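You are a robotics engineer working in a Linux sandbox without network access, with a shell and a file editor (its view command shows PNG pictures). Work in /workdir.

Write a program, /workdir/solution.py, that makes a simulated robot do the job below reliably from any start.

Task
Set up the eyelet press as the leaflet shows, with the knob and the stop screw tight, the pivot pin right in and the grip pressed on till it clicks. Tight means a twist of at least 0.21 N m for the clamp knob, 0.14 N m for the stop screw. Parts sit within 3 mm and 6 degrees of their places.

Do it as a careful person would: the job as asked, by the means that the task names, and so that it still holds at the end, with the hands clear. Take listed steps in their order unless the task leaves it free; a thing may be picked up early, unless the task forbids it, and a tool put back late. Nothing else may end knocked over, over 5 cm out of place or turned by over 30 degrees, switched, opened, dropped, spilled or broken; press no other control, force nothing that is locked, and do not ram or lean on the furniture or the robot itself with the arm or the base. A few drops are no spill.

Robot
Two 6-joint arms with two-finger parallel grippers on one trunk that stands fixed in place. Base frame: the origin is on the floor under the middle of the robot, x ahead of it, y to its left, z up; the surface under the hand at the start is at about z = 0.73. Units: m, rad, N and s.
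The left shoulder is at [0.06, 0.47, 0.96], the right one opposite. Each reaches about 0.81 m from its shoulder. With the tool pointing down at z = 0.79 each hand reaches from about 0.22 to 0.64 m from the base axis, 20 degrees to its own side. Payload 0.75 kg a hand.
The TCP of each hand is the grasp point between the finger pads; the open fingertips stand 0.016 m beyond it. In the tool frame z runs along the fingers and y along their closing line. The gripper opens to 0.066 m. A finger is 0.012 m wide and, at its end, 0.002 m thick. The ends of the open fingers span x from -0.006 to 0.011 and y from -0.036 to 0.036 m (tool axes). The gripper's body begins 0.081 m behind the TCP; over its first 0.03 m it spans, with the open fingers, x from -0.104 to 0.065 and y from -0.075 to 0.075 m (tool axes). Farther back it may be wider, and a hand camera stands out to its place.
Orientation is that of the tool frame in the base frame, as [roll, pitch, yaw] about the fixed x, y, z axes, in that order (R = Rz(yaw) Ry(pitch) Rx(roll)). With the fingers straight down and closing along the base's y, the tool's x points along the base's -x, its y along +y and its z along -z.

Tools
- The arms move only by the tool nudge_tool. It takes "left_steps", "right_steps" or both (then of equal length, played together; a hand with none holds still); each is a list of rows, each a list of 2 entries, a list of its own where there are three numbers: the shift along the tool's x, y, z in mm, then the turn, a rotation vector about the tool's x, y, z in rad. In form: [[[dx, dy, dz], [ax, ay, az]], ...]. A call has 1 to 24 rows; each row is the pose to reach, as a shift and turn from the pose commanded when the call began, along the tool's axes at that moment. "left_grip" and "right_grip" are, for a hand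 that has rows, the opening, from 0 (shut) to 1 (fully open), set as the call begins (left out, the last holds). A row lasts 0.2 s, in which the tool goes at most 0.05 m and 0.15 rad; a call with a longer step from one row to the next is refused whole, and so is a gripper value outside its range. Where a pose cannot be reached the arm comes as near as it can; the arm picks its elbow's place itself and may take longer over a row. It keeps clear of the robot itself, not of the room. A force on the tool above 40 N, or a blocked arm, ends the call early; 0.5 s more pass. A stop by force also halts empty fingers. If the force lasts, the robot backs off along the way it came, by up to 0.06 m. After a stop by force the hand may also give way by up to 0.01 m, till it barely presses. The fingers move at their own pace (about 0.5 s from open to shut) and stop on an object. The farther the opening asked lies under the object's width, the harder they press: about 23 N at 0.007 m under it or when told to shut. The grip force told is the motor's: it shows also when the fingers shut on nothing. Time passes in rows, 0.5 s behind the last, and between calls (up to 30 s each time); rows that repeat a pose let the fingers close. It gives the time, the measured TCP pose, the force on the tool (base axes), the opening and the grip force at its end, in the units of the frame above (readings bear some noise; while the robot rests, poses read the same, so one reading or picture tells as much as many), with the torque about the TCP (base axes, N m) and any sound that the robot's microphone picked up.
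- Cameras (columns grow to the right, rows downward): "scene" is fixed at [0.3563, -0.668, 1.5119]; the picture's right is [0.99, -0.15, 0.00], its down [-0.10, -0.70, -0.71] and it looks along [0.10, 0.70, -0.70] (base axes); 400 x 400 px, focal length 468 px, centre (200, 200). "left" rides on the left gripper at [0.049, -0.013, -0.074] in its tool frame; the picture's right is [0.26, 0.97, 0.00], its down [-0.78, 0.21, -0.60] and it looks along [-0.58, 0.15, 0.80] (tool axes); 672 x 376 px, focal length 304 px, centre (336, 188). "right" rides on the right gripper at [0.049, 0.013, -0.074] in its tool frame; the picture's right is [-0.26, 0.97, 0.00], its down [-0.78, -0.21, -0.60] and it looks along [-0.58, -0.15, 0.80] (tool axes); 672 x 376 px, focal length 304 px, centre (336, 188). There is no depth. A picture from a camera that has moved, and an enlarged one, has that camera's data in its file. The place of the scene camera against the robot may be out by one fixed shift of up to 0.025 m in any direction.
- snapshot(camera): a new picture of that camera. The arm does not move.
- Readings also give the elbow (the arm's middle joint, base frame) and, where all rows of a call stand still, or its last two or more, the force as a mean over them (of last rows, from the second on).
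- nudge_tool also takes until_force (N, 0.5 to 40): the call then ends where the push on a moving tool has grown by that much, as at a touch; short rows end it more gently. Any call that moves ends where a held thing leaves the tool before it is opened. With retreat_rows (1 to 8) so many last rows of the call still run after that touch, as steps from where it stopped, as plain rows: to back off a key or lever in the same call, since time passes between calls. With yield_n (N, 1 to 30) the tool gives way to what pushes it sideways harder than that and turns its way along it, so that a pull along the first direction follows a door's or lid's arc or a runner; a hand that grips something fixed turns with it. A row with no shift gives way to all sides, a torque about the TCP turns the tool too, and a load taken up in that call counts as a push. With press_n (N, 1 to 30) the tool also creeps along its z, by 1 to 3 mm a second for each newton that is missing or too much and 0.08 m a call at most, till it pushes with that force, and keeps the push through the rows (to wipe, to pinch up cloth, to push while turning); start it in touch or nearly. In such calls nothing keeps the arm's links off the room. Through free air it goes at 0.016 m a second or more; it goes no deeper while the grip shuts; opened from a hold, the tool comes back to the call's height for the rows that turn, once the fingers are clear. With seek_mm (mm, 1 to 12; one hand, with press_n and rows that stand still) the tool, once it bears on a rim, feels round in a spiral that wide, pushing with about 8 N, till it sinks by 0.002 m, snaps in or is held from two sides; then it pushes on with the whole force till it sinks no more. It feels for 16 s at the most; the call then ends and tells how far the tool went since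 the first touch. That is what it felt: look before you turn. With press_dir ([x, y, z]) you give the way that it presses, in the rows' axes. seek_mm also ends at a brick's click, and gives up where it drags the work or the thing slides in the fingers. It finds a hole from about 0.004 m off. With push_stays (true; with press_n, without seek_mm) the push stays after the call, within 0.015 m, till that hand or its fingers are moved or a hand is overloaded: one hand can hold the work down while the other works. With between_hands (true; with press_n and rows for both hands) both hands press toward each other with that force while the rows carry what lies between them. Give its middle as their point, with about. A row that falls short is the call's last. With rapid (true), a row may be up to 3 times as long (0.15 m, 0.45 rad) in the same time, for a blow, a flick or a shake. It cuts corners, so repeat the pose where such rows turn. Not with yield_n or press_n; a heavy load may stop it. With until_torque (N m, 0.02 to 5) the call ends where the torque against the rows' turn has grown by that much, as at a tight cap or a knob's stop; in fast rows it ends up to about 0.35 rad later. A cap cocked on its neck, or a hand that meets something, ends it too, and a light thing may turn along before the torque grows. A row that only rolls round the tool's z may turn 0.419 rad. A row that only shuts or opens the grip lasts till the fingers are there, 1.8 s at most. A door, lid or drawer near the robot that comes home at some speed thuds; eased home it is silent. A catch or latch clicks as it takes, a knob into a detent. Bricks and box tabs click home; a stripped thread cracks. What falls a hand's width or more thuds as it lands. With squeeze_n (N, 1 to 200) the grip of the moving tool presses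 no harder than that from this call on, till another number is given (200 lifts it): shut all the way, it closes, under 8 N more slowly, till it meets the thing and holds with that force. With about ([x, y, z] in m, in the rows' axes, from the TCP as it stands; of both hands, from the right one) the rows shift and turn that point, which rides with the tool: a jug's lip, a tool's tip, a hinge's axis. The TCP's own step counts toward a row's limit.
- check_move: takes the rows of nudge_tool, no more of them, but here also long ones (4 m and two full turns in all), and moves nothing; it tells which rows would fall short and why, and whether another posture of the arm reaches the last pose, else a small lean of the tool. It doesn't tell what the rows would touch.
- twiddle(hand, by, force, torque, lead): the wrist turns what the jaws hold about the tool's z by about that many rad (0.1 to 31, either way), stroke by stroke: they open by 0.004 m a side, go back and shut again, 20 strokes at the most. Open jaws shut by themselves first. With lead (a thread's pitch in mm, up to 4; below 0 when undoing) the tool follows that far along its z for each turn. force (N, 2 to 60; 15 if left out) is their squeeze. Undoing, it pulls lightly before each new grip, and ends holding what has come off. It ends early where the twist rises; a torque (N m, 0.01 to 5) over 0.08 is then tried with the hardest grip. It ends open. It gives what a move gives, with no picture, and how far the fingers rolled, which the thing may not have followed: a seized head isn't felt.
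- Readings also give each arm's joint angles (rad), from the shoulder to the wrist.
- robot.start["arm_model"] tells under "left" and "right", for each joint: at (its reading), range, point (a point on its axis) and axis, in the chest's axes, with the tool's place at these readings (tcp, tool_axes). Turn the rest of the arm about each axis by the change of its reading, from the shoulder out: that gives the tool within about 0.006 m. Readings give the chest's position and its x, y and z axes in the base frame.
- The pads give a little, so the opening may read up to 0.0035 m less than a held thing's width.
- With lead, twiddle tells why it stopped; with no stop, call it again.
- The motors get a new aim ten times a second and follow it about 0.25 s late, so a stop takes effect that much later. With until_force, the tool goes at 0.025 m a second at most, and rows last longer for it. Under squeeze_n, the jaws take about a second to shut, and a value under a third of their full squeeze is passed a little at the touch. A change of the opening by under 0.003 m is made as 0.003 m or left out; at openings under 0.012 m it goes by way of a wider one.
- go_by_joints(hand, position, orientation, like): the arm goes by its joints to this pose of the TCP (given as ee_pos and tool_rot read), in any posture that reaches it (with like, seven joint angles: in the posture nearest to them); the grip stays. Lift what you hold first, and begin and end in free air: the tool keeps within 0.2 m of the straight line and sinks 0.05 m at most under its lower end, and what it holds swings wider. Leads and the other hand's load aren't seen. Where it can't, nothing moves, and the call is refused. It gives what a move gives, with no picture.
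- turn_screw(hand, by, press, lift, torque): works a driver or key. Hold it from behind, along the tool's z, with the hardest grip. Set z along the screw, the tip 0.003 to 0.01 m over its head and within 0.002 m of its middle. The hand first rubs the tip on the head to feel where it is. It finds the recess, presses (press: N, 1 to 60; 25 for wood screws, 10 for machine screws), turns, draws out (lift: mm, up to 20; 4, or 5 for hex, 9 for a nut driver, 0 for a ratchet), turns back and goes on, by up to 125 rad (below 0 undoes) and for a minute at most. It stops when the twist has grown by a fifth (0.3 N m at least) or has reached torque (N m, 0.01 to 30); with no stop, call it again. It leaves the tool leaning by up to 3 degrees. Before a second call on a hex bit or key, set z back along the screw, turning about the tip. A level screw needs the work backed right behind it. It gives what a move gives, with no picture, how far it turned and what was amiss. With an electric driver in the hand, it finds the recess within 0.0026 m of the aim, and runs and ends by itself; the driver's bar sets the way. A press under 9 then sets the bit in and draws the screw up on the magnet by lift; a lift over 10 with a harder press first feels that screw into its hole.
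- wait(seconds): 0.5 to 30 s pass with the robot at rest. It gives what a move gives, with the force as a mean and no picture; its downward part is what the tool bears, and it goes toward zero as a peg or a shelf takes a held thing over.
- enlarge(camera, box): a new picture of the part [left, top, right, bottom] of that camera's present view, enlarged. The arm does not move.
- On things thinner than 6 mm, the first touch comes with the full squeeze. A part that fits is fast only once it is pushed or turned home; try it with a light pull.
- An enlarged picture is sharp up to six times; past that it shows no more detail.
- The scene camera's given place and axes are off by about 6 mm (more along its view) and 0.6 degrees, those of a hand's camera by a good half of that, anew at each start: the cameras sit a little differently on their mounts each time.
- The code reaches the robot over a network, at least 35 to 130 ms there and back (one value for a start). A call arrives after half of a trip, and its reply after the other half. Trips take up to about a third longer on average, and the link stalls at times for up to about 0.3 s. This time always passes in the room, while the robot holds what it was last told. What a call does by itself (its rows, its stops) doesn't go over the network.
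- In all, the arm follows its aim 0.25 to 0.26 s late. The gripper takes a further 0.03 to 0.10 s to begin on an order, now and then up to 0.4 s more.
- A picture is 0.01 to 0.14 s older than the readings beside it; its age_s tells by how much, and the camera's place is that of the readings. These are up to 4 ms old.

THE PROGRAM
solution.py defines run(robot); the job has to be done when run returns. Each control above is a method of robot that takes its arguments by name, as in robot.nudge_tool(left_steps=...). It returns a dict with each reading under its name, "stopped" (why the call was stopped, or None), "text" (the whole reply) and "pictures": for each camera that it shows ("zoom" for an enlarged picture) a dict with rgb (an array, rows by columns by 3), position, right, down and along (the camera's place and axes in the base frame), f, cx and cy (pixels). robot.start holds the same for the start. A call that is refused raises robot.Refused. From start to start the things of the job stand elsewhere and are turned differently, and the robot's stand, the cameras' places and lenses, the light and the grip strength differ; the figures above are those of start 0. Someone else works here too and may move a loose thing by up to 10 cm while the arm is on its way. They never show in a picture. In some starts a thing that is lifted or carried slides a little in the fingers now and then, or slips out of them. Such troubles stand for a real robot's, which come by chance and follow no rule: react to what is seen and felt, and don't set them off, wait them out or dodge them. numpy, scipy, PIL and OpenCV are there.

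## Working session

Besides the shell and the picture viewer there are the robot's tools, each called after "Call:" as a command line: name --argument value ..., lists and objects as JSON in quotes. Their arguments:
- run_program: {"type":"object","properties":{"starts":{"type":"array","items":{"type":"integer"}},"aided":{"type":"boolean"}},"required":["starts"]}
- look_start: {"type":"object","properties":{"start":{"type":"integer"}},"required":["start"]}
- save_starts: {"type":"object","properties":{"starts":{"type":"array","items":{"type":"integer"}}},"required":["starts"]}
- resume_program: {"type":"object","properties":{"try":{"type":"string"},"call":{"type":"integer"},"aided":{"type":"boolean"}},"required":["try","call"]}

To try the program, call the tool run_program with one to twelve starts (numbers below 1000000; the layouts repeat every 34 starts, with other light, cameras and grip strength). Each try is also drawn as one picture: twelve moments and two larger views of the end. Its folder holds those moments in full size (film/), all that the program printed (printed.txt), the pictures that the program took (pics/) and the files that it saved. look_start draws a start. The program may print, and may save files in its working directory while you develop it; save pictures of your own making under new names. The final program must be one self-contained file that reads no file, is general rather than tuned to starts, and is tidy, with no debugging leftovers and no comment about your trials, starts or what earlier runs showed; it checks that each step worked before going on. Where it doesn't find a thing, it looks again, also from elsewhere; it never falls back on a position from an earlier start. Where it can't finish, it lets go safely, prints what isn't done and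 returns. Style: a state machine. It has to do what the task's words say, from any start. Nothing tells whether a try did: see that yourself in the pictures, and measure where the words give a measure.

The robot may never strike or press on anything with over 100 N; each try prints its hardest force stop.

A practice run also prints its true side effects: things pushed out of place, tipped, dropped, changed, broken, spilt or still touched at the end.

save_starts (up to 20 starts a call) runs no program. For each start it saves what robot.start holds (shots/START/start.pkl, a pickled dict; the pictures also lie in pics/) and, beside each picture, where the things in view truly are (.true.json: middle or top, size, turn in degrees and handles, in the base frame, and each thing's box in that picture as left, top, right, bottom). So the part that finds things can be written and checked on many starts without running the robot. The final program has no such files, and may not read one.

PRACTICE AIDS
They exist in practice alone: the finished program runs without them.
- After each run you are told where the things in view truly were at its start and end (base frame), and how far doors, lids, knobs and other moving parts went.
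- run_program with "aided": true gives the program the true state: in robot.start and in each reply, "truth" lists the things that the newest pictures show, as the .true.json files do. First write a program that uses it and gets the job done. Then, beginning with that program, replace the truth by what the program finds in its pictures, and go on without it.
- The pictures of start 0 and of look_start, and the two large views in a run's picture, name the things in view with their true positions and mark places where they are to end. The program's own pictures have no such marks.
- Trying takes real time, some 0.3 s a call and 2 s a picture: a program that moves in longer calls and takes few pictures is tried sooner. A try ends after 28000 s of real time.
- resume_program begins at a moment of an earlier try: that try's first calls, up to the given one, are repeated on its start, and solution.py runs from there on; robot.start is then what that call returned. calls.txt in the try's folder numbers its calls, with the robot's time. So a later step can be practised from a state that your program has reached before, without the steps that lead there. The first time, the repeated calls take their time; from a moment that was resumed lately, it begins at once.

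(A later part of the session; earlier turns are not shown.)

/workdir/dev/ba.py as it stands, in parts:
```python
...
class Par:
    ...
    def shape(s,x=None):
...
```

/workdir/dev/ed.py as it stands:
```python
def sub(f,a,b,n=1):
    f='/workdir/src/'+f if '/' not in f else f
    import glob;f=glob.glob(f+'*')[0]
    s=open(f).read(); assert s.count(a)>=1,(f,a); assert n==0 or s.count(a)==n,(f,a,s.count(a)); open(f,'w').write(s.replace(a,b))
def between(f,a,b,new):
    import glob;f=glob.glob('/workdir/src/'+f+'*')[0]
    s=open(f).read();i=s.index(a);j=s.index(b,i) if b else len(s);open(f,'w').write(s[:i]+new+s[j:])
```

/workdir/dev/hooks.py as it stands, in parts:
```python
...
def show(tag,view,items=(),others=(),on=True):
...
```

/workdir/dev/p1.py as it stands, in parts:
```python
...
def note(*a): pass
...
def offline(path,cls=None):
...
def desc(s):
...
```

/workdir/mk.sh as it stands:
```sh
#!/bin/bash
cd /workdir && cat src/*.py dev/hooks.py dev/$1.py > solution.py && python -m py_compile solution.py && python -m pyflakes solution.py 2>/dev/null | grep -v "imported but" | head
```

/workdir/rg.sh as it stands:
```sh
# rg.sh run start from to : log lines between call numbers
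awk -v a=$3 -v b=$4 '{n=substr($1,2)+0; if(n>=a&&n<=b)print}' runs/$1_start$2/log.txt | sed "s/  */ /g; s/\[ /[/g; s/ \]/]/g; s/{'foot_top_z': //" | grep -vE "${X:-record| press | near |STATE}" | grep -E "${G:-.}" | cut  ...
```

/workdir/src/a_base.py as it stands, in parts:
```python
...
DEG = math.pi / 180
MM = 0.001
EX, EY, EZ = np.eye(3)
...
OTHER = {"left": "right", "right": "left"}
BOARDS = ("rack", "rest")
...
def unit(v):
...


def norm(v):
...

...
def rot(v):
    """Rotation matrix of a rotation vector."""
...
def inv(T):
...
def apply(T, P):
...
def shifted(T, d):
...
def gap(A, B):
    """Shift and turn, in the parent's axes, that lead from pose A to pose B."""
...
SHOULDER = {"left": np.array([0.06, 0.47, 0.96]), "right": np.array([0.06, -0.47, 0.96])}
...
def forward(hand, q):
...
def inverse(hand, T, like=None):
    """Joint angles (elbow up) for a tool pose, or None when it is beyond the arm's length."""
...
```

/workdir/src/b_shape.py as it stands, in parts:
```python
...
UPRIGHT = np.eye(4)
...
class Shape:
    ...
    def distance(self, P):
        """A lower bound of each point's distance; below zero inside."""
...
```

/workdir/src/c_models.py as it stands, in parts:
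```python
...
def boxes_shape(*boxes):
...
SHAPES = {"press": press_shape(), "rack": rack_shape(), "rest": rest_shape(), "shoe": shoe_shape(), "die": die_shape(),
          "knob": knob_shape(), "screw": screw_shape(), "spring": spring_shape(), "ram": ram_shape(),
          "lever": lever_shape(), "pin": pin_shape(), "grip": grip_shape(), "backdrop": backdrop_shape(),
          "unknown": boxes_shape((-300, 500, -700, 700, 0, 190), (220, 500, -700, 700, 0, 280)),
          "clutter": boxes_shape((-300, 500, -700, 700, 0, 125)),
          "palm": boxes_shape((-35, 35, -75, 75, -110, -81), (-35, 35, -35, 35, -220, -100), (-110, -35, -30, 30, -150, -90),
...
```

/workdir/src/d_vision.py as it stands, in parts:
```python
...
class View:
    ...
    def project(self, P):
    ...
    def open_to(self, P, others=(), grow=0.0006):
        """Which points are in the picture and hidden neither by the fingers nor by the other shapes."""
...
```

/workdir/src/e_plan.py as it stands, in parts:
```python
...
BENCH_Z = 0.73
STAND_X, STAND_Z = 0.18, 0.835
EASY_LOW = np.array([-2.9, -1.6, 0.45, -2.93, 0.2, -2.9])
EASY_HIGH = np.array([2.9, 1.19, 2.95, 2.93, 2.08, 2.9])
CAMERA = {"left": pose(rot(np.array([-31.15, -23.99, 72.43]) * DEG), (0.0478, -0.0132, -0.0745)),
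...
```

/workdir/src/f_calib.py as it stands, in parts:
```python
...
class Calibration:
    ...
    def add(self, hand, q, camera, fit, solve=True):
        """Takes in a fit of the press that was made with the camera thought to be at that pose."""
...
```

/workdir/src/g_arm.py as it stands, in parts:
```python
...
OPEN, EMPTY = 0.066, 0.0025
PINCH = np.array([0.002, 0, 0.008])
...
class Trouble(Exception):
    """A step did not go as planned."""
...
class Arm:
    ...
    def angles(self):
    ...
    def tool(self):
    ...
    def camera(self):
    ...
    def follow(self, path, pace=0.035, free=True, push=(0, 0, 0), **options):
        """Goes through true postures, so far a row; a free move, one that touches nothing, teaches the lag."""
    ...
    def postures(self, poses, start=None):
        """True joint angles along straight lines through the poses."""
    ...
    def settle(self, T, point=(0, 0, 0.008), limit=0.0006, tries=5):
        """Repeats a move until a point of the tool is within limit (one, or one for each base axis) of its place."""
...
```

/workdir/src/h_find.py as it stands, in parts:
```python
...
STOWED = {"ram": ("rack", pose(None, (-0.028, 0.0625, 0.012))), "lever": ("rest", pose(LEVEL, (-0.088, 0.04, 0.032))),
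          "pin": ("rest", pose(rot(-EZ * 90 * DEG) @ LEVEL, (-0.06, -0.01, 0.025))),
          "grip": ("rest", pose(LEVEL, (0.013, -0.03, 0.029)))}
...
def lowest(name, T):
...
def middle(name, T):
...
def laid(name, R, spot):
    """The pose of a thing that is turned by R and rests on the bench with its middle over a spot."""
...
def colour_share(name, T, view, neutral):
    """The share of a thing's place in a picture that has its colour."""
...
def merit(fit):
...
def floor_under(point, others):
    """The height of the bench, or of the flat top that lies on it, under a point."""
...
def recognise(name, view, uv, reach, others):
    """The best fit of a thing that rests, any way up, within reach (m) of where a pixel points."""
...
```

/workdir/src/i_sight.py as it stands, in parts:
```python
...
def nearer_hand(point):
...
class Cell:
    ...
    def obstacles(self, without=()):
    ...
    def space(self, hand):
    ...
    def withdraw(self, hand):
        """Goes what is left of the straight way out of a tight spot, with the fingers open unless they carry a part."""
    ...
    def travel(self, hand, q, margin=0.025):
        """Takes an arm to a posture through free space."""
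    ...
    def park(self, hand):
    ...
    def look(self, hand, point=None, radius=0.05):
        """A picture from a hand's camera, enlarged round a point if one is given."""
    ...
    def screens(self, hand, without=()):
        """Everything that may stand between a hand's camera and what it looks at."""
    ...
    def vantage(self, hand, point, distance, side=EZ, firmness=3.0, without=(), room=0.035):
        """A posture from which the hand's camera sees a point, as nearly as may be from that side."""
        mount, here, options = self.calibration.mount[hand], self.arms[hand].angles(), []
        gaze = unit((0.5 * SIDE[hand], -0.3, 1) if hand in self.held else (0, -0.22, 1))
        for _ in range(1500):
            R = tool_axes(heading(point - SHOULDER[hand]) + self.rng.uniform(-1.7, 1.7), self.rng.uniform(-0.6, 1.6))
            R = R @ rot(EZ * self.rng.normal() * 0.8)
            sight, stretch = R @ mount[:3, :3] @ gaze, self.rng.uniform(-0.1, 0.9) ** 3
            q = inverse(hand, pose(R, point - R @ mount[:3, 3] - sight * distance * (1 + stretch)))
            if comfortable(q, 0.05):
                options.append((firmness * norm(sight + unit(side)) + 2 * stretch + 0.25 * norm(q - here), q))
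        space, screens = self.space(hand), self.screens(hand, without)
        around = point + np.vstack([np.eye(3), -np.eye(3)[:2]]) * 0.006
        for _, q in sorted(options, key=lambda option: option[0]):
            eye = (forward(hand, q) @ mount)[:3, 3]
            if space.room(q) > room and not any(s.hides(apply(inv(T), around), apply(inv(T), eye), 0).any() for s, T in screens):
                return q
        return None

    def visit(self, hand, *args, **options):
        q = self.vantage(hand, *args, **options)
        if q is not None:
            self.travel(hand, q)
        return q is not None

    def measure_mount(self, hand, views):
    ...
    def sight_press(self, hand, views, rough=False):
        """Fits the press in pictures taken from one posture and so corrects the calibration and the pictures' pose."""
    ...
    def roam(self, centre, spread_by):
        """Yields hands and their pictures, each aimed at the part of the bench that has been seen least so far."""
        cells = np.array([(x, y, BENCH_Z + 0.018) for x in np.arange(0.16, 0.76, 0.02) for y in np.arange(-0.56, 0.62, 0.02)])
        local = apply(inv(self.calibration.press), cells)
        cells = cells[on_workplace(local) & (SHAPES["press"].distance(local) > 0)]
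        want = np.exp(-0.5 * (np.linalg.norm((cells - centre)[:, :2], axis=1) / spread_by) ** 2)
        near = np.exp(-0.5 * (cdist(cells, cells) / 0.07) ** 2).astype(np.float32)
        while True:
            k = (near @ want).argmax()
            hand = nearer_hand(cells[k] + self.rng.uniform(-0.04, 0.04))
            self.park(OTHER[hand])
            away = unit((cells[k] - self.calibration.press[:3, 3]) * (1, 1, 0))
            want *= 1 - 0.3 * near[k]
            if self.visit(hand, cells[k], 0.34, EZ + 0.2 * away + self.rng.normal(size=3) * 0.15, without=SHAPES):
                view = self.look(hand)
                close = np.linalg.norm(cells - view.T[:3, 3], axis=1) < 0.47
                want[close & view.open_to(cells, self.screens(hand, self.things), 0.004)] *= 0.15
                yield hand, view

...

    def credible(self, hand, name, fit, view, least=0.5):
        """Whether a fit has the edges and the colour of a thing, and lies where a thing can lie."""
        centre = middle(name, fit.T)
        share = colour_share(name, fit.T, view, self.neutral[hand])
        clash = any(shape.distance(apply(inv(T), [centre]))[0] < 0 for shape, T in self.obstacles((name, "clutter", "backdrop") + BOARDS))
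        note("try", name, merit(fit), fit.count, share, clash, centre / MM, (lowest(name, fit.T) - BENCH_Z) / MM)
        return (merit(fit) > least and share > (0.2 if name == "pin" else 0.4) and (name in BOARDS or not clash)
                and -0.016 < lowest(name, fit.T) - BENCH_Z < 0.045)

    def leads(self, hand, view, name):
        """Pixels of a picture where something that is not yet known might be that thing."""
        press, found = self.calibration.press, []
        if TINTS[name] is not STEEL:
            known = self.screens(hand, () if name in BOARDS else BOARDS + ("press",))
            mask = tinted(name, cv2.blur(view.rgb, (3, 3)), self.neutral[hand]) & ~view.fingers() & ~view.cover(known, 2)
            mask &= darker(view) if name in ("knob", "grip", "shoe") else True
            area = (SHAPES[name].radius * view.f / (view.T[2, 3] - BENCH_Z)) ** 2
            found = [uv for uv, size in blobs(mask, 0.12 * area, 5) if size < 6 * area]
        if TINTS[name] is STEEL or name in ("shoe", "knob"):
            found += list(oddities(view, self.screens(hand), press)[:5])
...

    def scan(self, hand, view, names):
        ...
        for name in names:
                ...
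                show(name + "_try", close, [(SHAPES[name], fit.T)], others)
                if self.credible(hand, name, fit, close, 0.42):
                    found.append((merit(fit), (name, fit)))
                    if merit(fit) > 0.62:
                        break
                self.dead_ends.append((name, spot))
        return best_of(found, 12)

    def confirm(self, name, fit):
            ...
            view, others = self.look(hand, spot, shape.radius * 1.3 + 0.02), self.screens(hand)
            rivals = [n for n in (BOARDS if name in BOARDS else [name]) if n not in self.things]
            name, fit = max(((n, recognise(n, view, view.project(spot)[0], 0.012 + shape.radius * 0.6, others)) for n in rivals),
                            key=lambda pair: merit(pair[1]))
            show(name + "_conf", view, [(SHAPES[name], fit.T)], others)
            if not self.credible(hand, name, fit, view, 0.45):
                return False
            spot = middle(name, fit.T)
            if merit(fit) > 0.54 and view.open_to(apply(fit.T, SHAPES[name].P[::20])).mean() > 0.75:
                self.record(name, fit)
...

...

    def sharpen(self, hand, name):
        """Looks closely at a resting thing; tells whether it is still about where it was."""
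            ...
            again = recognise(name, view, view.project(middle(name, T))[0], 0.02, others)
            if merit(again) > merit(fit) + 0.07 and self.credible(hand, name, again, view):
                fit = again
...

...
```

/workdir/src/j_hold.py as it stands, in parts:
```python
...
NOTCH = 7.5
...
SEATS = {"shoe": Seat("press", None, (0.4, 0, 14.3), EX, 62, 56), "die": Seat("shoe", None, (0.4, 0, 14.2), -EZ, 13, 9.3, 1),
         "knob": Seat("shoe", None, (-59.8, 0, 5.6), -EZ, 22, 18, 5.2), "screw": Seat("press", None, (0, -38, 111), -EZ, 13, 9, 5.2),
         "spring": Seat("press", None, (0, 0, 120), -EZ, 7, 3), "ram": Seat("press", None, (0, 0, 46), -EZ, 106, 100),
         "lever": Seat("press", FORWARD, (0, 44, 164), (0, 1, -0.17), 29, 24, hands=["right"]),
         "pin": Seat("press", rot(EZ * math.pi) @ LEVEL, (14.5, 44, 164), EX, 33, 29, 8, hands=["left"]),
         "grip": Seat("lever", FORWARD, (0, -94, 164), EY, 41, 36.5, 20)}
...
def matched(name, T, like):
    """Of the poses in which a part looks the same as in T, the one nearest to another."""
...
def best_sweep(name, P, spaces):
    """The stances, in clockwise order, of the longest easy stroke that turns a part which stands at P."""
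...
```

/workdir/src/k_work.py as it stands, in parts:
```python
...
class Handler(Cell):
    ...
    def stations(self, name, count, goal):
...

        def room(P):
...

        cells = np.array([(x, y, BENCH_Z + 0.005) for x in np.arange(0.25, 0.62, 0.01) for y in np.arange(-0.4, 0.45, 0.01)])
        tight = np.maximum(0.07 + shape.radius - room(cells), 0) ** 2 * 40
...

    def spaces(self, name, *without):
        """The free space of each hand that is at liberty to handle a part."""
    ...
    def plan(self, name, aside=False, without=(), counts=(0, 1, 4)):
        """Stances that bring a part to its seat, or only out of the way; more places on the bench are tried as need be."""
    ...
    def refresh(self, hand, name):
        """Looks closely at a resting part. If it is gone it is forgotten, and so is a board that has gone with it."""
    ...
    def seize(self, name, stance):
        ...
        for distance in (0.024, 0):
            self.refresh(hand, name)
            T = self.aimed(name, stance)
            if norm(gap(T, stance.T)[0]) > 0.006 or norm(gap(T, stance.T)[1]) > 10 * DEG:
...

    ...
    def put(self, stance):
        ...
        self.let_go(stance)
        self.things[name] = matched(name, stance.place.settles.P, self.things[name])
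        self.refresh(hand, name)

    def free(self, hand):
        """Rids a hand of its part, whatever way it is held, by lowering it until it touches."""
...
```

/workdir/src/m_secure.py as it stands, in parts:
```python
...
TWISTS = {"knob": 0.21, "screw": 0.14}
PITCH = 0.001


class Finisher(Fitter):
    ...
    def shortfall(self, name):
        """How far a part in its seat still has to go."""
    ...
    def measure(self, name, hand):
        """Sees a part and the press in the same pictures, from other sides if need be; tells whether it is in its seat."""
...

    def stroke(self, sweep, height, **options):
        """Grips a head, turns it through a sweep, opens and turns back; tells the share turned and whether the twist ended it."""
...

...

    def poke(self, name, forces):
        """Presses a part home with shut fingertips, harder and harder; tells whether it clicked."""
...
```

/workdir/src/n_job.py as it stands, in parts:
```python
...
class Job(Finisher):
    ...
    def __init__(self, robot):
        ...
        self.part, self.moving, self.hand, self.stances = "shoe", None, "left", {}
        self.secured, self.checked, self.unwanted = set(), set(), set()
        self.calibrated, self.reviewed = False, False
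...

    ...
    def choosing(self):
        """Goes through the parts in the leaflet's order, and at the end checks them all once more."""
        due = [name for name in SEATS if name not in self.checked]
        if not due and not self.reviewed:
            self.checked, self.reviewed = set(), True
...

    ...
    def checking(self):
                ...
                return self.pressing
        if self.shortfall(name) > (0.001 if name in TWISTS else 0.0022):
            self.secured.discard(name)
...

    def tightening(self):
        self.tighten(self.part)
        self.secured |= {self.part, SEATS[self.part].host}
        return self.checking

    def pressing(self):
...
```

```bash
cd /workdir && for s in 0 2; do echo "== $s"; grep -E "STATE tight|stroke|yaw|STOPPED|seated (knob|screw)" runs/027_start$s/log.txt | sed "s/  */ /g; s/\[ /[/g; s/ \]/]/g" | cut -c1-110 | awk '/STATE tight/{n++} n<=2' | head -90; done
```

```text
== 0
[123] TRUE shoe [-27.19 -1.31 19.04] yaw -76 tilt 0 {'foot_top_z': [0.744, 0.754]}
[193] TRUE die [5.58 -1.92 26.12] yaw 16 tilt 0 {'foot_top_z': [0.744, 0.768]}
[196] TRUE shoe [-27.3 -1.9 19.12] yaw -76 tilt 0 {'foot_top_z': [0.744, 0.754]}
[228] seated knob 0.725 505 [0.13 -0.1 6.19] [0.13 -0.21 0.] 0.872
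[228] TRUE knob [-53.94 -2.11 31.14] yaw 167.0 tilt 0 {'foot_top_z': [0.742, 0.781]}
[228] STATE tightening knob
[237] stroke 6.19 28 28 26.6 [0.42, -0.24, 0.2] [-13.0, -20.0, 3.6]
[241] stroke 5.9 28 28 26.6 [-0.02, -0.12, 0.16] [-11.1, -16.9, 4.5]
[245] stroke 5.61 28 28 26.6 [-0.03, -0.09, 0.19] [-3.5, -4.6, 4.8]
[249] stroke 5.31 28 28 26.6 [0.11, -0.09, 0.12] [-10.2, -14.1, 5.6]
[253] stroke 5.02 28 28 26.3 [0.36, -0.05, 0.14] [-12.8, -18.7, 4.9]
[257] stroke 4.73 28 28 26.3 [0.37, -0.37, 0.22] [-13.2, -19.5, 3.8]
[261] stroke 4.44 28 28 26.6 [0.41, -0.05, 0.07] [-13.9, -21.1, 6.1]
[265] stroke 4.15 28 28 26.6 [0.14, -0.13, 0.18] [-14.6, -20.0, 3.9]
[269] stroke 3.86 28 28 26.3 [0.32, -0.29, 0.2] [-13.0, -20.0, 5.5]
[273] stroke 3.56 28 28 26.6 [0.41, -0.09, 0.13] [-13.5, -18.3, 5.8]
[277] stroke 3.27 28 28 26.6 [0.34, -0.2, 0.18] [-14.4, -19.9, 5.9]
[281] stroke 2.98 28 28 26.6 [0.32, -0.33, 0.19] [-10.5, -18.7, 3.1]
[285] stroke 2.69 28 28 26.3 [0.4, -0.39, 0.21] [-11.8, -18.7, 4.9]
[289] stroke 2.4 28 28 26.6 [0.38, -0.17, 0.14] [-14.9, -21.6, 6.7]
[293] stroke 2.11 28 28 26.6 [0.35, -0.36, 0.18] [-15.1, -20.9, 6.3]
[297] stroke 1.81 28 28 26.6 [0.26, -0.31, 0.18] [-14.5, -20.7, 6.1]
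[301] stroke 1.52 28 28 26.6 [0.39, -0.22, 0.22] [-13.3, -20.3, 5.2]
[305] stroke 1.23 28 28 26.3 [0.31, -0.31, 0.15] [-12.5, -18.3, 6.0]
[309] stroke 0.939 28 28 26.6 [0.31, -0.27, 0.18] [-16.2, -22.6, 5.8]
[313] stroke 0.647 28 28 26.6 [0.26, -0.24, 0.23] [-11.1, -16.9, 3.9]
[316] yaw -146.0
[318] stroke 0.355 28 28 26.6 [0.01, 0.01, 0.56] [-10.9, -17.7, 4.4]
[321] yaw 146.0
[323] stroke 0.0636 28 28 26.6 [0.0, -0.04, 0.51] [-12.3, -19.5, 4.1]
[326] yaw 144.0
[328] stroke 0 28 28 26.6 [0.2, -0.17, 0.62] [-13.6, -19.1, 5.3]
[331] yaw 142.0
[334] stroke 0 8 8 26.6 [-0.06, -0.08, 0.15] [10.8, 8.7, -6.4]
[336] yaw 139.0
[339] stroke 0 8 8 26.6 [-0.15, -0.34, 0.24] [7.9, 5.0, -7.8]
[341] yaw 135.0
[344] stroke 0 8 8 26.6 [-0.15, 0.22, 0.26] [12.9, 10.1, -5.4]
[346] yaw 132.0
[349] stroke 0 8 8 26.3 [-0.03, -0.2, 0.16] [8.0, 5.5, -5.3]
[351] yaw 130.0
[354] stroke 0 8 8 26.3 [-0.02, -0.12, 0.18] [8.9, 5.9, -6.6]
[356] yaw 127.0
[359] stroke 0 8 8 26.3 [-0.18, 0.33, 0.22] [12.6, 9.6, -6.0]
[361] yaw 124.0
[364] stroke 0 8 8 26.6 [0.04, -0.34, 0.15] [7.1, 4.5, -6.2]
[366] yaw 122.0
[369] stroke 0 8 8 26.6 [-0.07, 0.34, 0.22] [9.1, 7.7, -6.1]
[371] yaw 120.0
[378] seated knob 0.681 443 [0.11 -0.17 0.21] [0.01 -0.01 0.] 0.866
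[378] TRUE knob [-54.07 -1.97 25.09] yaw 120.0 tilt 0 {'foot_top_z': [0.736, 0.775]}
[378] STATE tightening knob
[387] stroke 0.208 28 28 26.6 [-0.09, 0.05, 0.43] [-6.8, -12.1, 3.7]
[390] yaw 119.0
[392] stroke 0 28 28 26.6 [0.18, -0.18, 0.48] [-14.2, -21.1, 6.1]
[395] yaw 117.0
[397] stroke 0 28 28 26.6 [0.06, -0.08, 0.46] [-8.8, -15.0, 5.0]
[400] yaw 116.0
[403] stroke 0 8 8 26.6 [-0.41, 0.11, 0.3] [13.5, 9.2, -4.2]
[405] yaw 114.0
[408] stroke 0 8 8 26.6 [-0.15, 0.0, 0.24] [13.7, 11.0, -6.4]
[410] yaw 112.0
[413] stroke 0 8 8 26.6 [0.35, -0.12, 0.36] [2.1, 0.2, -6.7]
[415] yaw 110.0
[418] stroke 0 8 8 26.3 [-0.43, 0.17, 0.36] [12.9, 9.9, -4.8]
[420] yaw 108.0
[423] stroke 0 8 8 26.6 [-0.41, 0.13, 0.25] [12.4, 9.1, -5.5]
[425] yaw 107.0
[428] stroke 0 8 8 26.6 [-0.03, -0.04, 0.27] [8.4, 5.6, -5.3]
[430] yaw 105.0
[433] stroke 0 8 8 26.6 [-0.13, 0.11, 0.29] [8.1, 5.5, -5.2]
[435] yaw 104.0
[438] stroke 0 8 8 26.6 [-0.02, 0.1, 0.21] [10.9, 9.2, -6.2]
[440] yaw 102.0
[447] seated knob 0.616 427 [0.14 -0.09 0.16] [-0.09 0.02 0.] 0.873
[447] TRUE knob [-54.17 -1.88 25.08] yaw 102.0 tilt 0 {'foot_top_z': [0.736, 0.775]}
== 2
[171] TRUE shoe [-29.67 -3.42 18.75] yaw -79 tilt 0 {'foot_top_z': [0.744, 0.754]}
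[199] TRUE die [3.29 -2.53 25.73] yaw -160.0 tilt 0 {'foot_top_z': [0.744, 0.768]}
[247] seated knob 0.797 517 [0.15 0.35 6.45] [0.06 -0.07 0.] 0.93
[247] TRUE knob [-56.67 -2.94 30.57] yaw 159.0 tilt 0 {'foot_top_z': [0.742, 0.781]}
[247] STATE tightening knob
[258] stroke 6.45 26 26 26.6 [-0.01, 0.06, 0.02] [-10.5, -15.2, 4.6]
[262] stroke 6.17 26 26 26.6 [0.21, -0.25, 0.22] [-17.5, -22.9, 5.2]
[266] stroke 5.9 26 26 26.6 [0.12, -0.07, 0.12] [-10.4, -15.9, 3.3]
[270] stroke 5.63 26 26 26.6 [0.37, -0.12, 0.16] [-17.5, -23.3, 3.9]
[274] stroke 5.36 26 26 26.6 [0.2, -0.21, 0.23] [-15.0, -20.7, 3.9]
[278] stroke 5.09 26 26 26.6 [0.19, -0.2, 0.17] [-16.3, -23.1, 5.4]
[282] stroke 4.82 26 26 26.6 [0.23, -0.29, 0.25] [-14.2, -22.4, 2.9]
[286] stroke 4.55 26 26 26.6 [0.15, -0.08, 0.19] [-15.8, -22.6, 5.8]
[290] stroke 4.28 26 26 26.6 [0.24, -0.29, 0.23] [-16.0, -21.0, 3.6]
[294] stroke 4.01 26 26 26.6 [0.19, -0.24, 0.21] [-17.5, -23.5, 6.2]
[298] stroke 3.74 26 26 26.6 [0.05, -0.02, 0.15] [-11.0, -18.6, 3.5]
[302] stroke 3.47 26 26 26.6 [0.14, -0.18, 0.16] [-13.0, -20.3, 4.7]
[306] stroke 3.2 26 26 26.6 [0.26, -0.25, 0.22] [-15.9, -23.1, 3.6]
[310] stroke 2.92 26 26 26.6 [0.27, -0.28, 0.23] [-15.2, -23.1, 3.9]
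[314] stroke 2.65 26 26 26.6 [0.12, 0.03, 0.15] [-12.3, -18.9, 6.2]
[318] stroke 2.38 26 26 26.6 [0.25, -0.27, 0.23] [-16.6, -24.0, 5.6]
[322] stroke 2.11 26 26 26.6 [0.21, -0.26, 0.23] [-13.0, -21.2, 4.3]
[326] stroke 1.84 26 26 26.6 [0.1, -0.15, 0.21] [-13.0, -20.1, 3.3]
[330] stroke 1.57 26 26 26.6 [0.13, -0.15, 0.18] [-17.3, -23.1, 6.9]
[334] stroke 1.3 26 26 26.6 [0.02, -0.12, 0.26] [-15.8, -22.6, 4.5]
[338] stroke 1.03 26 26 26.6 [0.41, -0.3, 0.21] [-11.6, -21.3, 3.4]
[342] stroke 0.758 26 26 26.6 [0.32, -0.18, 0.36] [-16.1, -23.3, 4.9]
[345] yaw 162.0
[347] stroke 0.487 26 26 26.6 [0.07, -0.11, 0.39] [-15.7, -22.4, 4.8]
[350] yaw 147.0
[352] stroke 0.217 26 26 26.6 [0.06, -0.1, 0.32] [-15.2, -22.4, 4.8]
[355] yaw 146.0
[357] stroke 0 26 26 26.6 [0.09, -0.11, 0.33] [-15.0, -22.3, 4.9]
[360] yaw 144.0
[362] stroke 0 26 26 26.6 [0.06, -0.09, 0.28] [-16.5, -23.5, 5.5]
[365] yaw 143.0
[367] stroke 0 8 8 26.6 [-0.45, 0.07, 0.17] [13.6, 10.5, -5.1]
[369] yaw 133.0
[371] stroke 0 8 8 26.3 [0.25, -0.17, 0.36] [8.3, 6.6, -5.6]
[373] yaw 129.0
[375] stroke 0 8 8 26.3 [-0.03, -0.16, 0.22] [6.2, 4.7, -3.6]
[377] yaw 126.0
[379] stroke 0 8 8 26.3 [0.27, -0.1, 0.21] [4.9, 3.0, -6.5]
[381] yaw 122.0
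[383] stroke 0 8 8 26.3 [0.06, -0.31, 0.21] [5.8, 5.1, -6.5]
[385] yaw 119.0
[387] stroke 0 8 8 26.6 [-0.3, 0.09, 0.25] [13.7, 11.6, -5.2]
[389] yaw 116.0
[391] stroke 0 8 8 26.6 [-0.29, 0.11, 0.23] [16.9, 13.6, -5.9]
[393] yaw 112.0
[395] stroke 0 8 8 26.3 [-0.31, 0.13, 0.31] [17.4, 13.4, -6.1]
[397] yaw 109.0
[404] seated knob 0.786 447 [-0.06 0.21 0.47] [-0.06 -0.18 0.] 0.879
[404] TRUE knob [-56.61 -2.94 24.49] yaw 109.0 tilt 0 {'foot_top_z': [0.736, 0.775]}
[404] STATE tightening knob
[416] stroke 0.472 26 26 26.6 [0.22, -0.19, 0.46] [-15.9, -22.6, 3.5]
[419] yaw 108.0
[421] stroke 0.201 26 26 26.6 [0.21, -0.25, 0.5] [-14.7, -23.9, 4.6]
[424] yaw 108.0
[426] stroke 0 26 26 26.6 [0.14, -0.01, 0.43] [-13.9, -21.2, 4.0]
[429] yaw 107.0
[431] stroke 0 26 26 26.6 [0.17, -0.12, 0.38] [-15.0, -22.0, 6.0]
[434] yaw 107.0
[436] stroke 0 8 8 26.3 [0.16, -0.17, 0.25] [8.9, 6.4, -5.3]
[438] yaw 104.0
[440] stroke 0 8 8 26.3 [-0.17, -0.13, 0.25] [10.8, 8.7, -5.8]
[442] yaw 102.0
[444] stroke 0 8 8 26.3 [-0.23, 0.33, 0.25] [13.3, 10.9, -3.9]
[446] yaw 100.0
[448] stroke 0 8 8 26.3 [0.09, -0.29, 0.16] [8.3, 7.6, -4.9]
[450] yaw 98
[452] stroke 0 8 8 26.3 [-0.19, 0.31, 0.28] [17.9, 15.9, -7.0]
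[454] yaw 96
[456] stroke 0 8 8 26.6 [-0.12, 0.17, 0.33] [12.3, 8.4, -6.9]
[458] yaw 94
[460] stroke 0 8 8 26.6 [0.11, 0.01, 0.39] [8.4, 5.8, -6.5]
[462] yaw 91
[464] stroke 0 8 8 26.6 [0.21, 0.08, 0.55] [3.4, 1.8, -4.4]
[466] yaw 89
[473] seated knob 0.776 425 [0.09 0.15 0.34] [-0.12 0. -0.] 0.894
[473] TRUE knob [-56.6 -3.02 24.48] yaw 89 tilt 0 {'foot_top_z': [0.736, 0.775]}
```

```bash
cd /workdir
PYTHONPATH=dev python - <<'E'
from ed import *
# 1 tightening
between('m_','    def stroke(','    def poke(','''    def stroke(self, sweep, height, squeeze):
        """Grips a head, turns it through a sweep, opens and turns back; tells the turns made and the twist felt at their end."""
        hand, arm = sweep[0].hand, self.arms[sweep[0].hand]
        path = arm.postures([shifted(stance.T, EZ * height) for stance in sweep])
        arm.opening = 0
        arm.follow(path[1:], pace=1, free=False, push=-EZ, squeeze_n=squeeze)
        reached = int(np.argmin([norm(q - arm.angles()) for q in path]))
        twist = (arm.reply[hand + "_torque"] + np.cross(gap(sweep[0].place.P, arm.tool())[0], arm.reply[hand + "_ft_force"]))[2]
        note("stroke", height / MM, reached, len(path) - 1, arm.width / MM, twist, arm.reply[hand + "_torque"][2], arm.reply[hand + "_ft_force"])
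        if abs(arm.width - sweep[0].hold.width) > 0.005:
            raise Trouble("the fingers missed the head that they were to turn")
        arm.opening = sweep[0].opening
        arm.follow(path[max(reached - 1, 0)::-1], pace=1, squeeze_n=200)
        return reached / (len(path) - 1) * (len(sweep) - 1) * NOTCH / 360, twist

    def tighten(self, name):
        """Runs a thread down with a grip that slips before it strips; tells whether the twist grew by as much as is asked."""
        sweep = best_sweep(name, self.calibration.press @ SEATS[name].T, self.spaces(name))
        if not sweep:
            raise Trouble("there is no way to turn the " + name)
        hand, arm, height = sweep[0].hand, self.arms[sweep[0].hand], self.shortfall(name)
        height = THREAD if height > THREAD - 0.002 else height
        T = shifted(sweep[0].T, EZ * height)
        self.park(OTHER[hand])
        self.withdraw(hand)
        arm.opening = sweep[0].opening = sweep[0].hold.width + 0.012
        self.travel(hand, inverse(hand, shifted(T, -T[:3, 2] * 0.04)))
        self.sight_press(hand, [self.look(hand)])
        self.way_out[hand] = (T, -T[:3, 2] * 0.04, arm.opening)
        arm.settle(T, PINCH, 0.001)
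        loose, felt = [0.1], 0
        while height > (-0.3 if felt > 1 else -1.5) * PITCH:
            turns, twist = self.stroke(sweep, max(height, 0), 22 if height > PITCH else SQUEEZES[name])
            height -= max(turns, 0.05) * PITCH
            if height > PITCH:
                loose.append(twist)
            else:
                felt += twist - np.median(loose) > TWISTS[name]
        self.withdraw(hand)
        return felt > 0

''')
sub('m_','PITCH = 0.001\n','SQUEEZES = {"knob": 30, "screw": 24}\nPITCH, THREAD = 0.001, 0.0061\n')
sub('m_','''        self.park(OTHER[hand])
        arm.opening = 0
''','''        self.park(OTHER[hand])
        self.withdraw(hand)
        arm.opening = 0
''')
sub('n_','''        self.tighten(self.part)
        self.secured |= {self.part, SEATS[self.part].host}
        return self.checking
''','''        """Tightens a thread, and once more if the joints' friction hid the twist the first time."""
        if self.tighten(self.part):
            self.doubtful.discard(self.part)
        elif self.part not in self.doubtful:
            self.doubtful.add(self.part)
            return self.checking
        self.secured |= {self.part, SEATS[self.part].host}
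        return self.checking
''')
sub('n_','self.secured, self.checked, self.unwanted = set(), set(), set()','self.secured, self.checked, self.doubtful, self.unwanted = set(), set(), set(), set()')
sub('n_','''        due = [name for name in SEATS if name not in self.checked]
        print(''','''        due = [name for name in SEATS if name not in self.checked - self.doubtful]
        print(''')
sub('n_','(0.001 if name in TWISTS else 0.0022)','(0.0012 if name in TWISTS else 0.0022)')
# 2 visit
sub('i_','''    def visit(self, hand, *args, **options):
        q =''','''    def visit(self, hand, *args, **options):
        """Takes a hand to a vantage, with empty fingers open so that they hide little; tells whether there was one."""
        self.withdraw(hand)
        if hand not in self.held:
            self.arms[hand].opening = OPEN
        q =''')
sub('k_','''        self.park(OTHER[hand])
        arm.opening = OPEN
''','''        self.park(OTHER[hand])
        self.withdraw(hand)
        arm.opening = OPEN
''')
# 3 stand
sub('i_','space, screens = self.space(hand), self.screens(hand, without)','space, screens = self.space(hand), self.screens(hand, without) + [STAND]')
sub('i_','view.open_to(cells, self.screens(hand, self.things), 0.004)','view.open_to(cells, self.screens(hand, self.things) + [STAND], 0.004)')
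sub('e_','STAND_X, STAND_Z = 0.18, 0.835\n','STAND_X, STAND_Z = 0.18, 0.835\nSTAND = (boxes_shape((-200, STAND_X / MM, -600, 600, 0, STAND_Z / MM)), UPRIGHT)\n')
sub('k_','np.arange(0.25, 0.62, 0.01)','np.arange(0.28, 0.62, 0.01)')
# 4 credible
between('i_','    def credible(','    def leads(','''    def credit(self, hand, name, fit, view):
        """The merit of a fit: less where things do not usually lie, none if it has the wrong colour or is inside another thing."""
        centre, low, others = middle(name, fit.T), lowest(name, fit.T), self.obstacles((name, "clutter", "backdrop"))
        share = colour_share(name, fit.T, view, self.neutral[hand])
        clash = name not in BOARDS and any(shape.distance(apply(inv(T), [centre]))[0] < 0 for shape, T in others
                                           if shape not in map(SHAPES.get, BOARDS))
        aloft = min(abs(low - BENCH_Z), abs(low - floor_under(centre, others))) > 0.0045 and name not in BOARDS + tuple(STOWED)
        beyond = SHAPES["backdrop"].distance(apply(inv(self.calibration.press), [centre]))[0] < 0
        note("try", name, merit(fit), fit.count, share, clash, aloft, beyond, centre / MM, (low - BENCH_Z) / MM)
        if clash or share < (0.2 if name == "pin" else 0.4) or not -0.016 < low - BENCH_Z < 0.045:
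            return 0.0
        return merit(fit) - 0.08 * aloft - 0.08 * beyond - 0.03 * (name == "die")

''')
sub('i_','''                if self.credible(hand, name, fit, close, 0.42):
                    found.append((merit(fit), (name, fit)))
                    if merit(fit) > 0.62:
                        break
''','''                credit = self.credit(hand, name, fit, close)
                found += [(credit, (name, fit))] * (credit > 0.4)
                if credit > 0.6:
                    break
''')
sub('i_','''            rivals = [n for n in (BOARDS if name in BOARDS else [name]) if n not in self.things]
''','''            rivals = [n for n in next((kin for kin in (BOARDS, ("die", "knob")) if name in kin), [name]) if n not in self.things]
''')
sub('i_','''            if not self.credible(hand, name, fit, view, 0.45):
                return False
            spot = middle(name, fit.T)
            if merit(fit) > 0.54 and''','''            credit, spot = self.credit(hand, name, fit, view), middle(name, fit.T)
            if credit < 0.43:
                return False
            if credit > 0.54 and''')
sub('i_','self.credible(hand, name, again, view):','self.credit(hand, name, again, view) > 0.5:')
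# 5 in sight
sub('i_','''    def sharpen(self, hand, name):''','''    def in_sight(self, hand, name):
        x, y, z = apply(inv(self.arms[hand].camera()), middle(name, self.things[name]))
        return abs(x) < 0.95 * z and abs(y) < 0.52 * z

    def sharpen(self, hand, name):''')
sub('k_','''            self.refresh(hand, name)
            T = self.aimed''','''            if self.in_sight(hand, name):
                self.refresh(hand, name)
            T = self.aimed''')
sub('k_','''        self.things[name] = matched(name, stance.place.settles.P, self.things[name])
''','''        self.things[name] = matched(name, stance.place.settles.P, self.things[name])
        if not self.in_sight(hand, name):
            self.visit(hand, middle(name, P), 0.17 + SHAPES[name].radius, without=[name])
''')
E
grep -n "credible" src/*.py dev/*.py | head; cat dev/p1.py dev/p2.py
```

```text
from util import *
def note(*a): pass
class R: pass
def offline(path,cls=None):
    d=pickle.load(open(path,'rb'));r=R();r.start=d['start'];c=(cls or Fitter)(r)
    vars(c).update({k:v for k,v in d['cell'].items() if k!='ground'});vars(c.calibration).update(d['cal'])
    for h in HANDS: vars(c.arms[h]).update(d['arms'][h])
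    c.things.pop('clutter',None)
    return c
def desc(s):
    return '%s c%.1f+%.1f t%.0f w%.0f'%(s.hand[0],s.cost,s.hold.cost,math.acos(min(1,-s.T[2,2]))/DEG,s.hold.width/MM)
if __name__=='__main__':
  for path in sys.argv[1:]:
    c=offline(path+'/state_sur.pkl');print(path[-12:],c.calibration.press[:2,3],round(heading(c.calibration.press[:3,0])/DEG))
    for n in 'shoe die knob screw spring ram pin lever grip'.split():
        t=time.time();ch=c.plan(n)
        if len(ch)!=2 or max(s.cost+s.hold.cost for s in ch)>float(os.environ.get('C',0)): print('  ',n,'%.0fs'%(time.time()-t),' | '.join(desc(s) for s in ch))
        c.things[n]=c.calibration.press@SEATS[n].T;c.fitted.append(n)
from p1 import *
import collections
def why(c,n,places,hands=HANDS):
    names={id(v):k for k,v in SHAPES.items()}
    for h in hands:
        sp=Space(h,c.obstacles((n,)),OPEN);cnt=collections.Counter()
        for pl in places:
          for H in holds(n):
            for A in alike(n,pl.P):
                T=A@inv(H.G)
                if T[2,2]>(.2 if pl.seated else -.3) or abs(T[2,1])>pl.slant: continue
                s=Stance(h,H,T,pl);w=round(H.width/MM)
                if s.q is None: cnt[w,'far']+=1;continue
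                if s.cost==math.inf: cnt[w,'q3' if s.q[2]<.5 else 'q5' if abs(s.q[4])<.25 else 'lim%d'%np.argmax(np.maximum(EASY_LOW-s.q,s.q-EASY_HIGH))]+=1;continue
                if sp.crowding(s.q,H.width+.007)==math.inf:
                    B,r=body_balls(h,s.q,H.width+.007);g={'bench':(B[:,2]-r).min()-BENCH_Z,'stand':(off_stand(B)-r).min()-.005}
                    for sh,back,_ in sp.obstacles: g[names[id(sh)]]=(sh.distance(apply(back,B))-r).min()
                    cnt[w,min(g,key=g.get)]+=1;continue
                s.check(sp);cnt[w,'ok' if s.cost<math.inf else 'passage']+=1
        print('     ',n,h,dict(cnt))
```

```bash
cd /workdir && PYTHONPATH=dev python - <<'E'
from ed import *
between('i_','            name, fit = max(((n, recognise(n','            if credit < 0.43:','''            fits = {n: recognise(n, view, view.project(spot)[0], 0.012 + shape.radius * 0.6, others) for n in rivals}
            credit, name = max((self.credit(hand, n, fits[n], view), n) for n in rivals)
            fit, spot = fits[name], middle(name, fits[name].T)
            show(name + "_conf", view, [(SHAPES[name], fit.T)], others)
''')
E
cat > dev/p7.py <<'E'
from p2 import *
c=offline('runs/027_start9/state_end.pkl',Job)
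print(c.placed,list(c.things),c.held.keys())
for x,y in ((.192,.086),(.2,0),(.19,.25),(.21,-.2)):
  for R in (np.eye(3),rot(EY*90*DEG),rot(EX*90*DEG)):
    c.things['spring']=laid('spring',R,np.array([x,y]))
    t=time.time();ch=c.plan('spring');print(x,y,'%.0fs'%(time.time()-t),' | '.join(desc(s) for s in ch))
  spot=middle('spring',c.things['spring']);h=nearer_hand(spot)
  q=c.vantage(h,spot,.22,EZ+.7*unit((SHOULDER[h]-spot)*(1,1,0)),without=BOARDS+('shoe','spring'));print('  eye',None if q is None else (forward(h,q)@c.calibration.mount[h])[:3,3]-spot)
E
cd /workdir && PYTHONPATH=dev python dev/p7.py; ./mk.sh t10
```

```text
Traceback (most recent call last):
  File "/workdir/dev/p7.py", line 1, in <module>
    from p2 import *
  File "/workdir/dev/p2.py", line 1, in <module>
    from p1 import *
  File "/workdir/dev/p1.py", line 1, in <module>
    from util import *
  File "/workdir/dev/util.py", line 2, in <module>
    import pickle,sys,glob,os,time,numpy as np,cv2
ModuleNotFoundError: No module named 'cv2'
```

```bash
cd /workdir && echo $PYTHONPATH; python dev/p7.py
```

```text
{'screw', 'knob', 'shoe', 'die'} ['backdrop', 'rest', 'lever', 'pin', 'grip', 'rack', 'ram', 'shoe', 'die', 'knob', 'screw'] dict_keys([])
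0.192 0.086 5s 
0.192 0.086 2s l c3.0+1.6 t30 w22 | l c7.0+1.6 t60 w22
0.192 0.086 4s 
  eye [-0.02  0.11  0.23]
0.2 0 1s r c0.9+1.1 t30 w22 | r c0.5+1.1 t30 w22
0.2 0 1s r c1.9+1.6 t30 w22 | r c2.0+1.6 t60 w22
0.2 0 4s 
  eye [-0.01 -0.1   0.22]
0.19 0.25 4s 
0.19 0.25 3s 
0.19 0.25 3s 
  eye [-0.    0.11  0.22]
0.21 -0.2 1s r c0.6+1.0 t20 w22 | r c0.3+1.0 t20 w22
0.21 -0.2 0s r c1.5+1.9 t20 w22 | r c2.1+1.9 t70 w22
0.21 -0.2 4s 
  eye [-0.06 -0.08  0.23]
```

```bash
cd /workdir && cat > ed.sh <<'E'
#!/bin/bash
# usage: bash ed.sh <<'E' ... E   (python with sub/between)
cd /workdir && (echo "from ed import *"; cat) | PYTHONPATH=dev:$PYTHONPATH python -
E
bash ed.sh <<'E'
sub('k_','tight = np.maximum(0.07 + shape.radius - room(cells), 0) ** 2 * 40','tight = np.maximum(0.07 + shape.radius - room(cells), 0) ** 2 * 40 + np.maximum(0.33 - cells[:, 0], 0)')
E
./mk.sh t10
```

```text
(no output)
```

Call:
run_program --starts '[17,2,4,6]' --aided true

```text
start 17: the program ran to its end; ended at 112 s after 45 calls; force stops 0; side effects: none; picture: runs/028_start17/film.png
truly, at the start (base frame, m): die shoe middle [0.242, 0.116, 0.735], turned 52.0 degrees; eyelet die middle [0.419, 0.479, 0.742], turned -79.0 degrees; return spring middle [0.24, 0.051, 0.743], turned -115.0 degrees; press ram middle [0.329, 0.451, 0.797], turned -72.0 degrees; press lever middle [0.452, -0.078, 0.762], turned 134.0 degrees; pivot pin middle [0.39, -0.009, 0.755], turned -101.0 degrees; clamp knob middle [0.426, 0.317, 0.744], turned 51.0 degrees; stop screw middle [0.291, 0.256, 0.741], turned 36.0 degrees; lever grip middle [0.374, -0.113, 0.759], turned -101.0 degrees; lever rest middle [0.411, -0.075, 0.742], turned -101.0 degrees; tooling rack middle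 [0.279, 0.405, 0.752], turned -72.0 degrees; eyelet press leaflet middle [0.663, 0.163, 0.863], turned -87.0 degrees
truly, at the end (base frame, m): die shoe middle [0.242, 0.116, 0.735], turned 52.0 degrees; eyelet die middle [0.419, 0.479, 0.742], turned -79.0 degrees; return spring middle [0.24, 0.051, 0.743], turned -115.0 degrees; press ram middle [0.329, 0.451, 0.797], turned -72.0 degrees; press lever middle [0.452, -0.078, 0.762], turned 134.0 degrees; pivot pin middle [0.39, -0.009, 0.755], turned -101.0 degrees; clamp knob middle [0.426, 0.317, 0.744], turned 51.0 degrees; stop screw middle [0.291, 0.256, 0.741], turned 36.0 degrees; lever grip middle [0.374, -0.113, 0.759], turned -101.0 degrees; lever rest middle [0.411, -0.075, 0.742], turned -101.0 degrees; brake ring middle [0.273, 0.649, 0.751], turned -78.0 degrees; small parts board middle [0.24, 0.668, 0.741], turned -78.0 degrees; spring drum middle [0.262, 0.701, 0.746], turned -78.0 degrees; tooling rack middle [0.279, 0.405, 0.752], turned -72.0 degrees; board cover middle [0.453, -0.463, 0.743], turned 12.0 degrees
CRASH

start 2: the program ran to its end; ended at 112 s after 47 calls; force stops 0; side effects: none; picture: runs/028_start2/film.png
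truly, at the start (base frame, m): die shoe middle [0.395, 0.303, 0.735], turned 63.0 degrees; eyelet die middle [0.383, -0.019, 0.742], turned -58.0 degrees; return spring middle [0.363, 0.175, 0.743], turned -22.0 degrees; press ram middle [0.552, 0.246, 0.797], turned -79.0 degrees; press lever middle [0.532, -0.195, 0.762], turned 171.0 degrees; pivot pin middle [0.441, -0.177, 0.755], turned -64.0 degrees; clamp knob middle [0.624, 0.227, 0.744], turned 103.0 degrees; stop screw middle [0.509, 0.218, 0.753], turned -23.0 degrees; lever grip middle [0.49, -0.27, 0.759], turned -65.0 degrees; tooling rack middle [0.496, 0.207, 0.752], turned -79.0 degrees; lever rest middle [0.497, -0.216, 0.742], turned -64.0 degrees; rewind button middle [0.425, 0.488, 0.747], turned -79.0 degrees
truly, at the end (base frame, m): die shoe middle [0.395, 0.303, 0.735], turned 63.0 degrees; eyelet die middle [0.383, -0.019, 0.742], turned -58.0 degrees; return spring middle [0.363, 0.175, 0.743], turned -22.0 degrees; press ram middle [0.552, 0.246, 0.797], turned -79.0 degrees; press lever middle [0.532, -0.195, 0.762], turned 171.0 degrees; pivot pin middle [0.441, -0.177, 0.755], turned -64.0 degrees; clamp knob middle [0.624, 0.227, 0.744], turned 103.0 degrees; stop screw middle [0.509, 0.218, 0.753], turned -23.0 degrees; lever grip middle [0.49, -0.27, 0.759], turned -65.0 degrees; lever rest middle [0.497, -0.216, 0.742], turned -64.0 degrees; rewind button middle [0.425, 0.488, 0.747], turned -79.0 degrees; spring drum middle [0.472, 0.552, 0.746], turned -79.0 degrees; small parts board middle [0.45, 0.519, 0.741], turned -79.0 degrees; brake ring middle [0.482, 0.5, 0.751], turned -79.0 degrees; lower tape shell middle [0.337, 0.775, 0.74], turned -99.0 degrees; board cover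 middle [0.653, -0.613, 0.743], turned 11.0 degrees
CRASH

start 4: the program ran to its end; ended at 112 s after 46 calls; force stops 0; side effects: none; picture: runs/028_start4/film.png
truly, at the start (base frame, m): die shoe middle [0.389, 0.113, 0.735], turned 68.0 degrees; eyelet die middle [0.439, 0.098, 0.752], turned -125.0 degrees; return spring middle [0.323, 0.257, 0.74], turned 151.0 degrees; press ram middle [0.493, 0.346, 0.797], turned -95.0 degrees; press lever middle [0.483, -0.192, 0.762], turned 136.0 degrees; pivot pin middle [0.42, -0.126, 0.755], turned -99.0 degrees; clamp knob middle [0.532, 0.163, 0.744], turned 72.0 degrees; stop screw middle [0.369, 0.244, 0.738], turned -5.0 degrees; lever grip middle [0.406, -0.23, 0.759], turned -100.0 degrees; lever rest middle [0.443, -0.19, 0.742], turned -99.0 degrees; tooling rack middle [0.428, 0.323, 0.752], turned -95.0 degrees
truly, at the end (base frame, m): die shoe middle [0.389, 0.113, 0.735], turned 68.0 degrees; eyelet die middle [0.439, 0.098, 0.752], turned -125.0 degrees; press ram middle [0.493, 0.346, 0.797], turned -95.0 degrees; press lever middle [0.483, -0.192, 0.762], turned 136.0 degrees; pivot pin middle [0.42, -0.126, 0.755], turned -99.0 degrees; clamp knob middle [0.532, 0.163, 0.744], turned 72.0 degrees; stop screw middle [0.369, 0.244, 0.738], turned -5.0 degrees; lever grip middle [0.406, -0.23, 0.759], turned -100.0 degrees; lever rest middle [0.443, -0.19, 0.742], turned -99.0 degrees; board cover middle [0.39, -0.543, 0.743], turned -8.0 degrees; rewind button middle [0.532, 0.573, 0.747], turned -98.0 degrees
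CRASH

start 6: the program ran to its end; ended at 108 s after 46 calls; force stops 0; side effects: none; picture: runs/028_start6/film.png
truly, at the start (base frame, m): die shoe middle [0.403, -0.024, 0.735], turned 147.0 degrees; eyelet die middle [0.435, -0.024, 0.742], turned -4.0 degrees; return spring middle [0.39, 0.187, 0.755], turned -123.0 degrees; press ram middle [0.479, 0.265, 0.797], turned -82.0 degrees; press lever middle [0.578, -0.32, 0.762], turned 125.0 degrees; pivot pin middle [0.528, -0.242, 0.755], turned -110.0 degrees; clamp knob middle [0.631, 0.183, 0.744], turned -84.0 degrees; stop screw middle [0.579, 0.05, 0.741], turned 91.0 degrees; lever grip middle [0.495, -0.342, 0.759], turned -111.0 degrees; tooling rack middle [0.422, 0.229, 0.752], turned -82.0 degrees; lever rest middle [0.539, -0.31, 0.742], turned -110.0 degrees
truly, at the end (base frame, m): die shoe middle [0.403, -0.024, 0.735], turned 147.0 degrees; eyelet die middle [0.435, -0.024, 0.742], turned -4.0 degrees; return spring middle [0.39, 0.187, 0.755], turned -123.0 degrees; press ram middle [0.479, 0.265, 0.797], turned -82.0 degrees; press lever middle [0.578, -0.32, 0.762], turned 125.0 degrees; pivot pin middle [0.528, -0.242, 0.755], turned -110.0 degrees; clamp knob middle [0.631, 0.183, 0.744], turned -84.0 degrees; stop screw middle [0.579, 0.05, 0.741], turned 91.0 degrees; lever grip middle [0.495, -0.342, 0.759], turned -111.0 degrees; lever rest middle [0.539, -0.31, 0.742], turned -110.0 degrees; board cover middle [0.433, -0.653, 0.743], turned -4.0 degrees; eyelet press leaflet middle [0.787, -0.171, 0.863], turned -94.0 degrees
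CRASH
```

```bash
cd /workdir && grep -A25 Traceback runs/028_start6/log.txt | tail -12
```

```text
    ~~~~~~~~~~~^^^^^^^^^^^^^^^^^^^^^^^^^^
  File "solution.py", line 1622, in survey
    for name, fit in self.scan(hand, view, missing):
                     ~~~~~~~~~^^^^^^^^^^^^^^^^^^^^^
  File "solution.py", line 1582, in scan
    found += [(credit, (name, fit))] * (credit > 0.4)
             ~~~~~~~~~~~~~~~~~~~~~~~~^~~~~~~~~~~~~~~~
TypeError: can't multiply sequence by non-int of type 'numpy.bool'

[46] VERDICT shoe [-91  45 -14] die [-92  48 -14] knob [149 268 -11] screw [  47  170 -117] spring [-152  255 -108] ram [-68 339 -34] lever [  72 -198 -132] pin [  26 -207 -139] grip [  -9 -139 -135]
[46] END t 54 {}
[46] DUMP end real 54 robot 48
```

```bash
cd /workdir && bash ed.sh <<'E'
sub('i_','''                found += [(credit, (name, fit))] * (credit > 0.4)
''','''                if credit > 0.4:
                    found.append((credit, (name, fit)))
''')
sub('n_','''            except (Trouble, self.robot.Refused) as trouble:
                note("TROUBLE", trouble)
''','''            except Exception as trouble:
                note("TROUBLE", trouble, "" if isinstance(trouble, Trouble) else traceback.format_exc())
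''')
sub('n_','''            except (Trouble, self.robot.Refused) as trouble:
                print("The", hand''','''            except Exception as trouble:
                print("The", hand''')
E
grep -nE '[])] \* \(.*(<|>|==| and | in )' src/*.py | cut -c1-190; ./mk.sh t10
```

```text
src/h_find.py:106:    spin = np.r_[0, 0, 0, T[:3, 2]] * (0.6 if name in SPINS else 0)
src/i_sight.py:68:        for z, x in itertools.product((0.08, 0.12, 0.18) * (hand in self.held), (-0.08, -0.02, -0.14)):
src/j_hold.py:72:        return [T] + [T @ pose(rot(EZ * math.pi))] * (name == "lever")
src/k_work.py:61:                    for roll in (-1, 1) * (name == "lever" and not goal):
src/k_work.py:82:                places.append(Place(seat.before(frame, seat.release), [out] + [out + EZ * 0.02] * (name == "shoe"), seat.hands,
```

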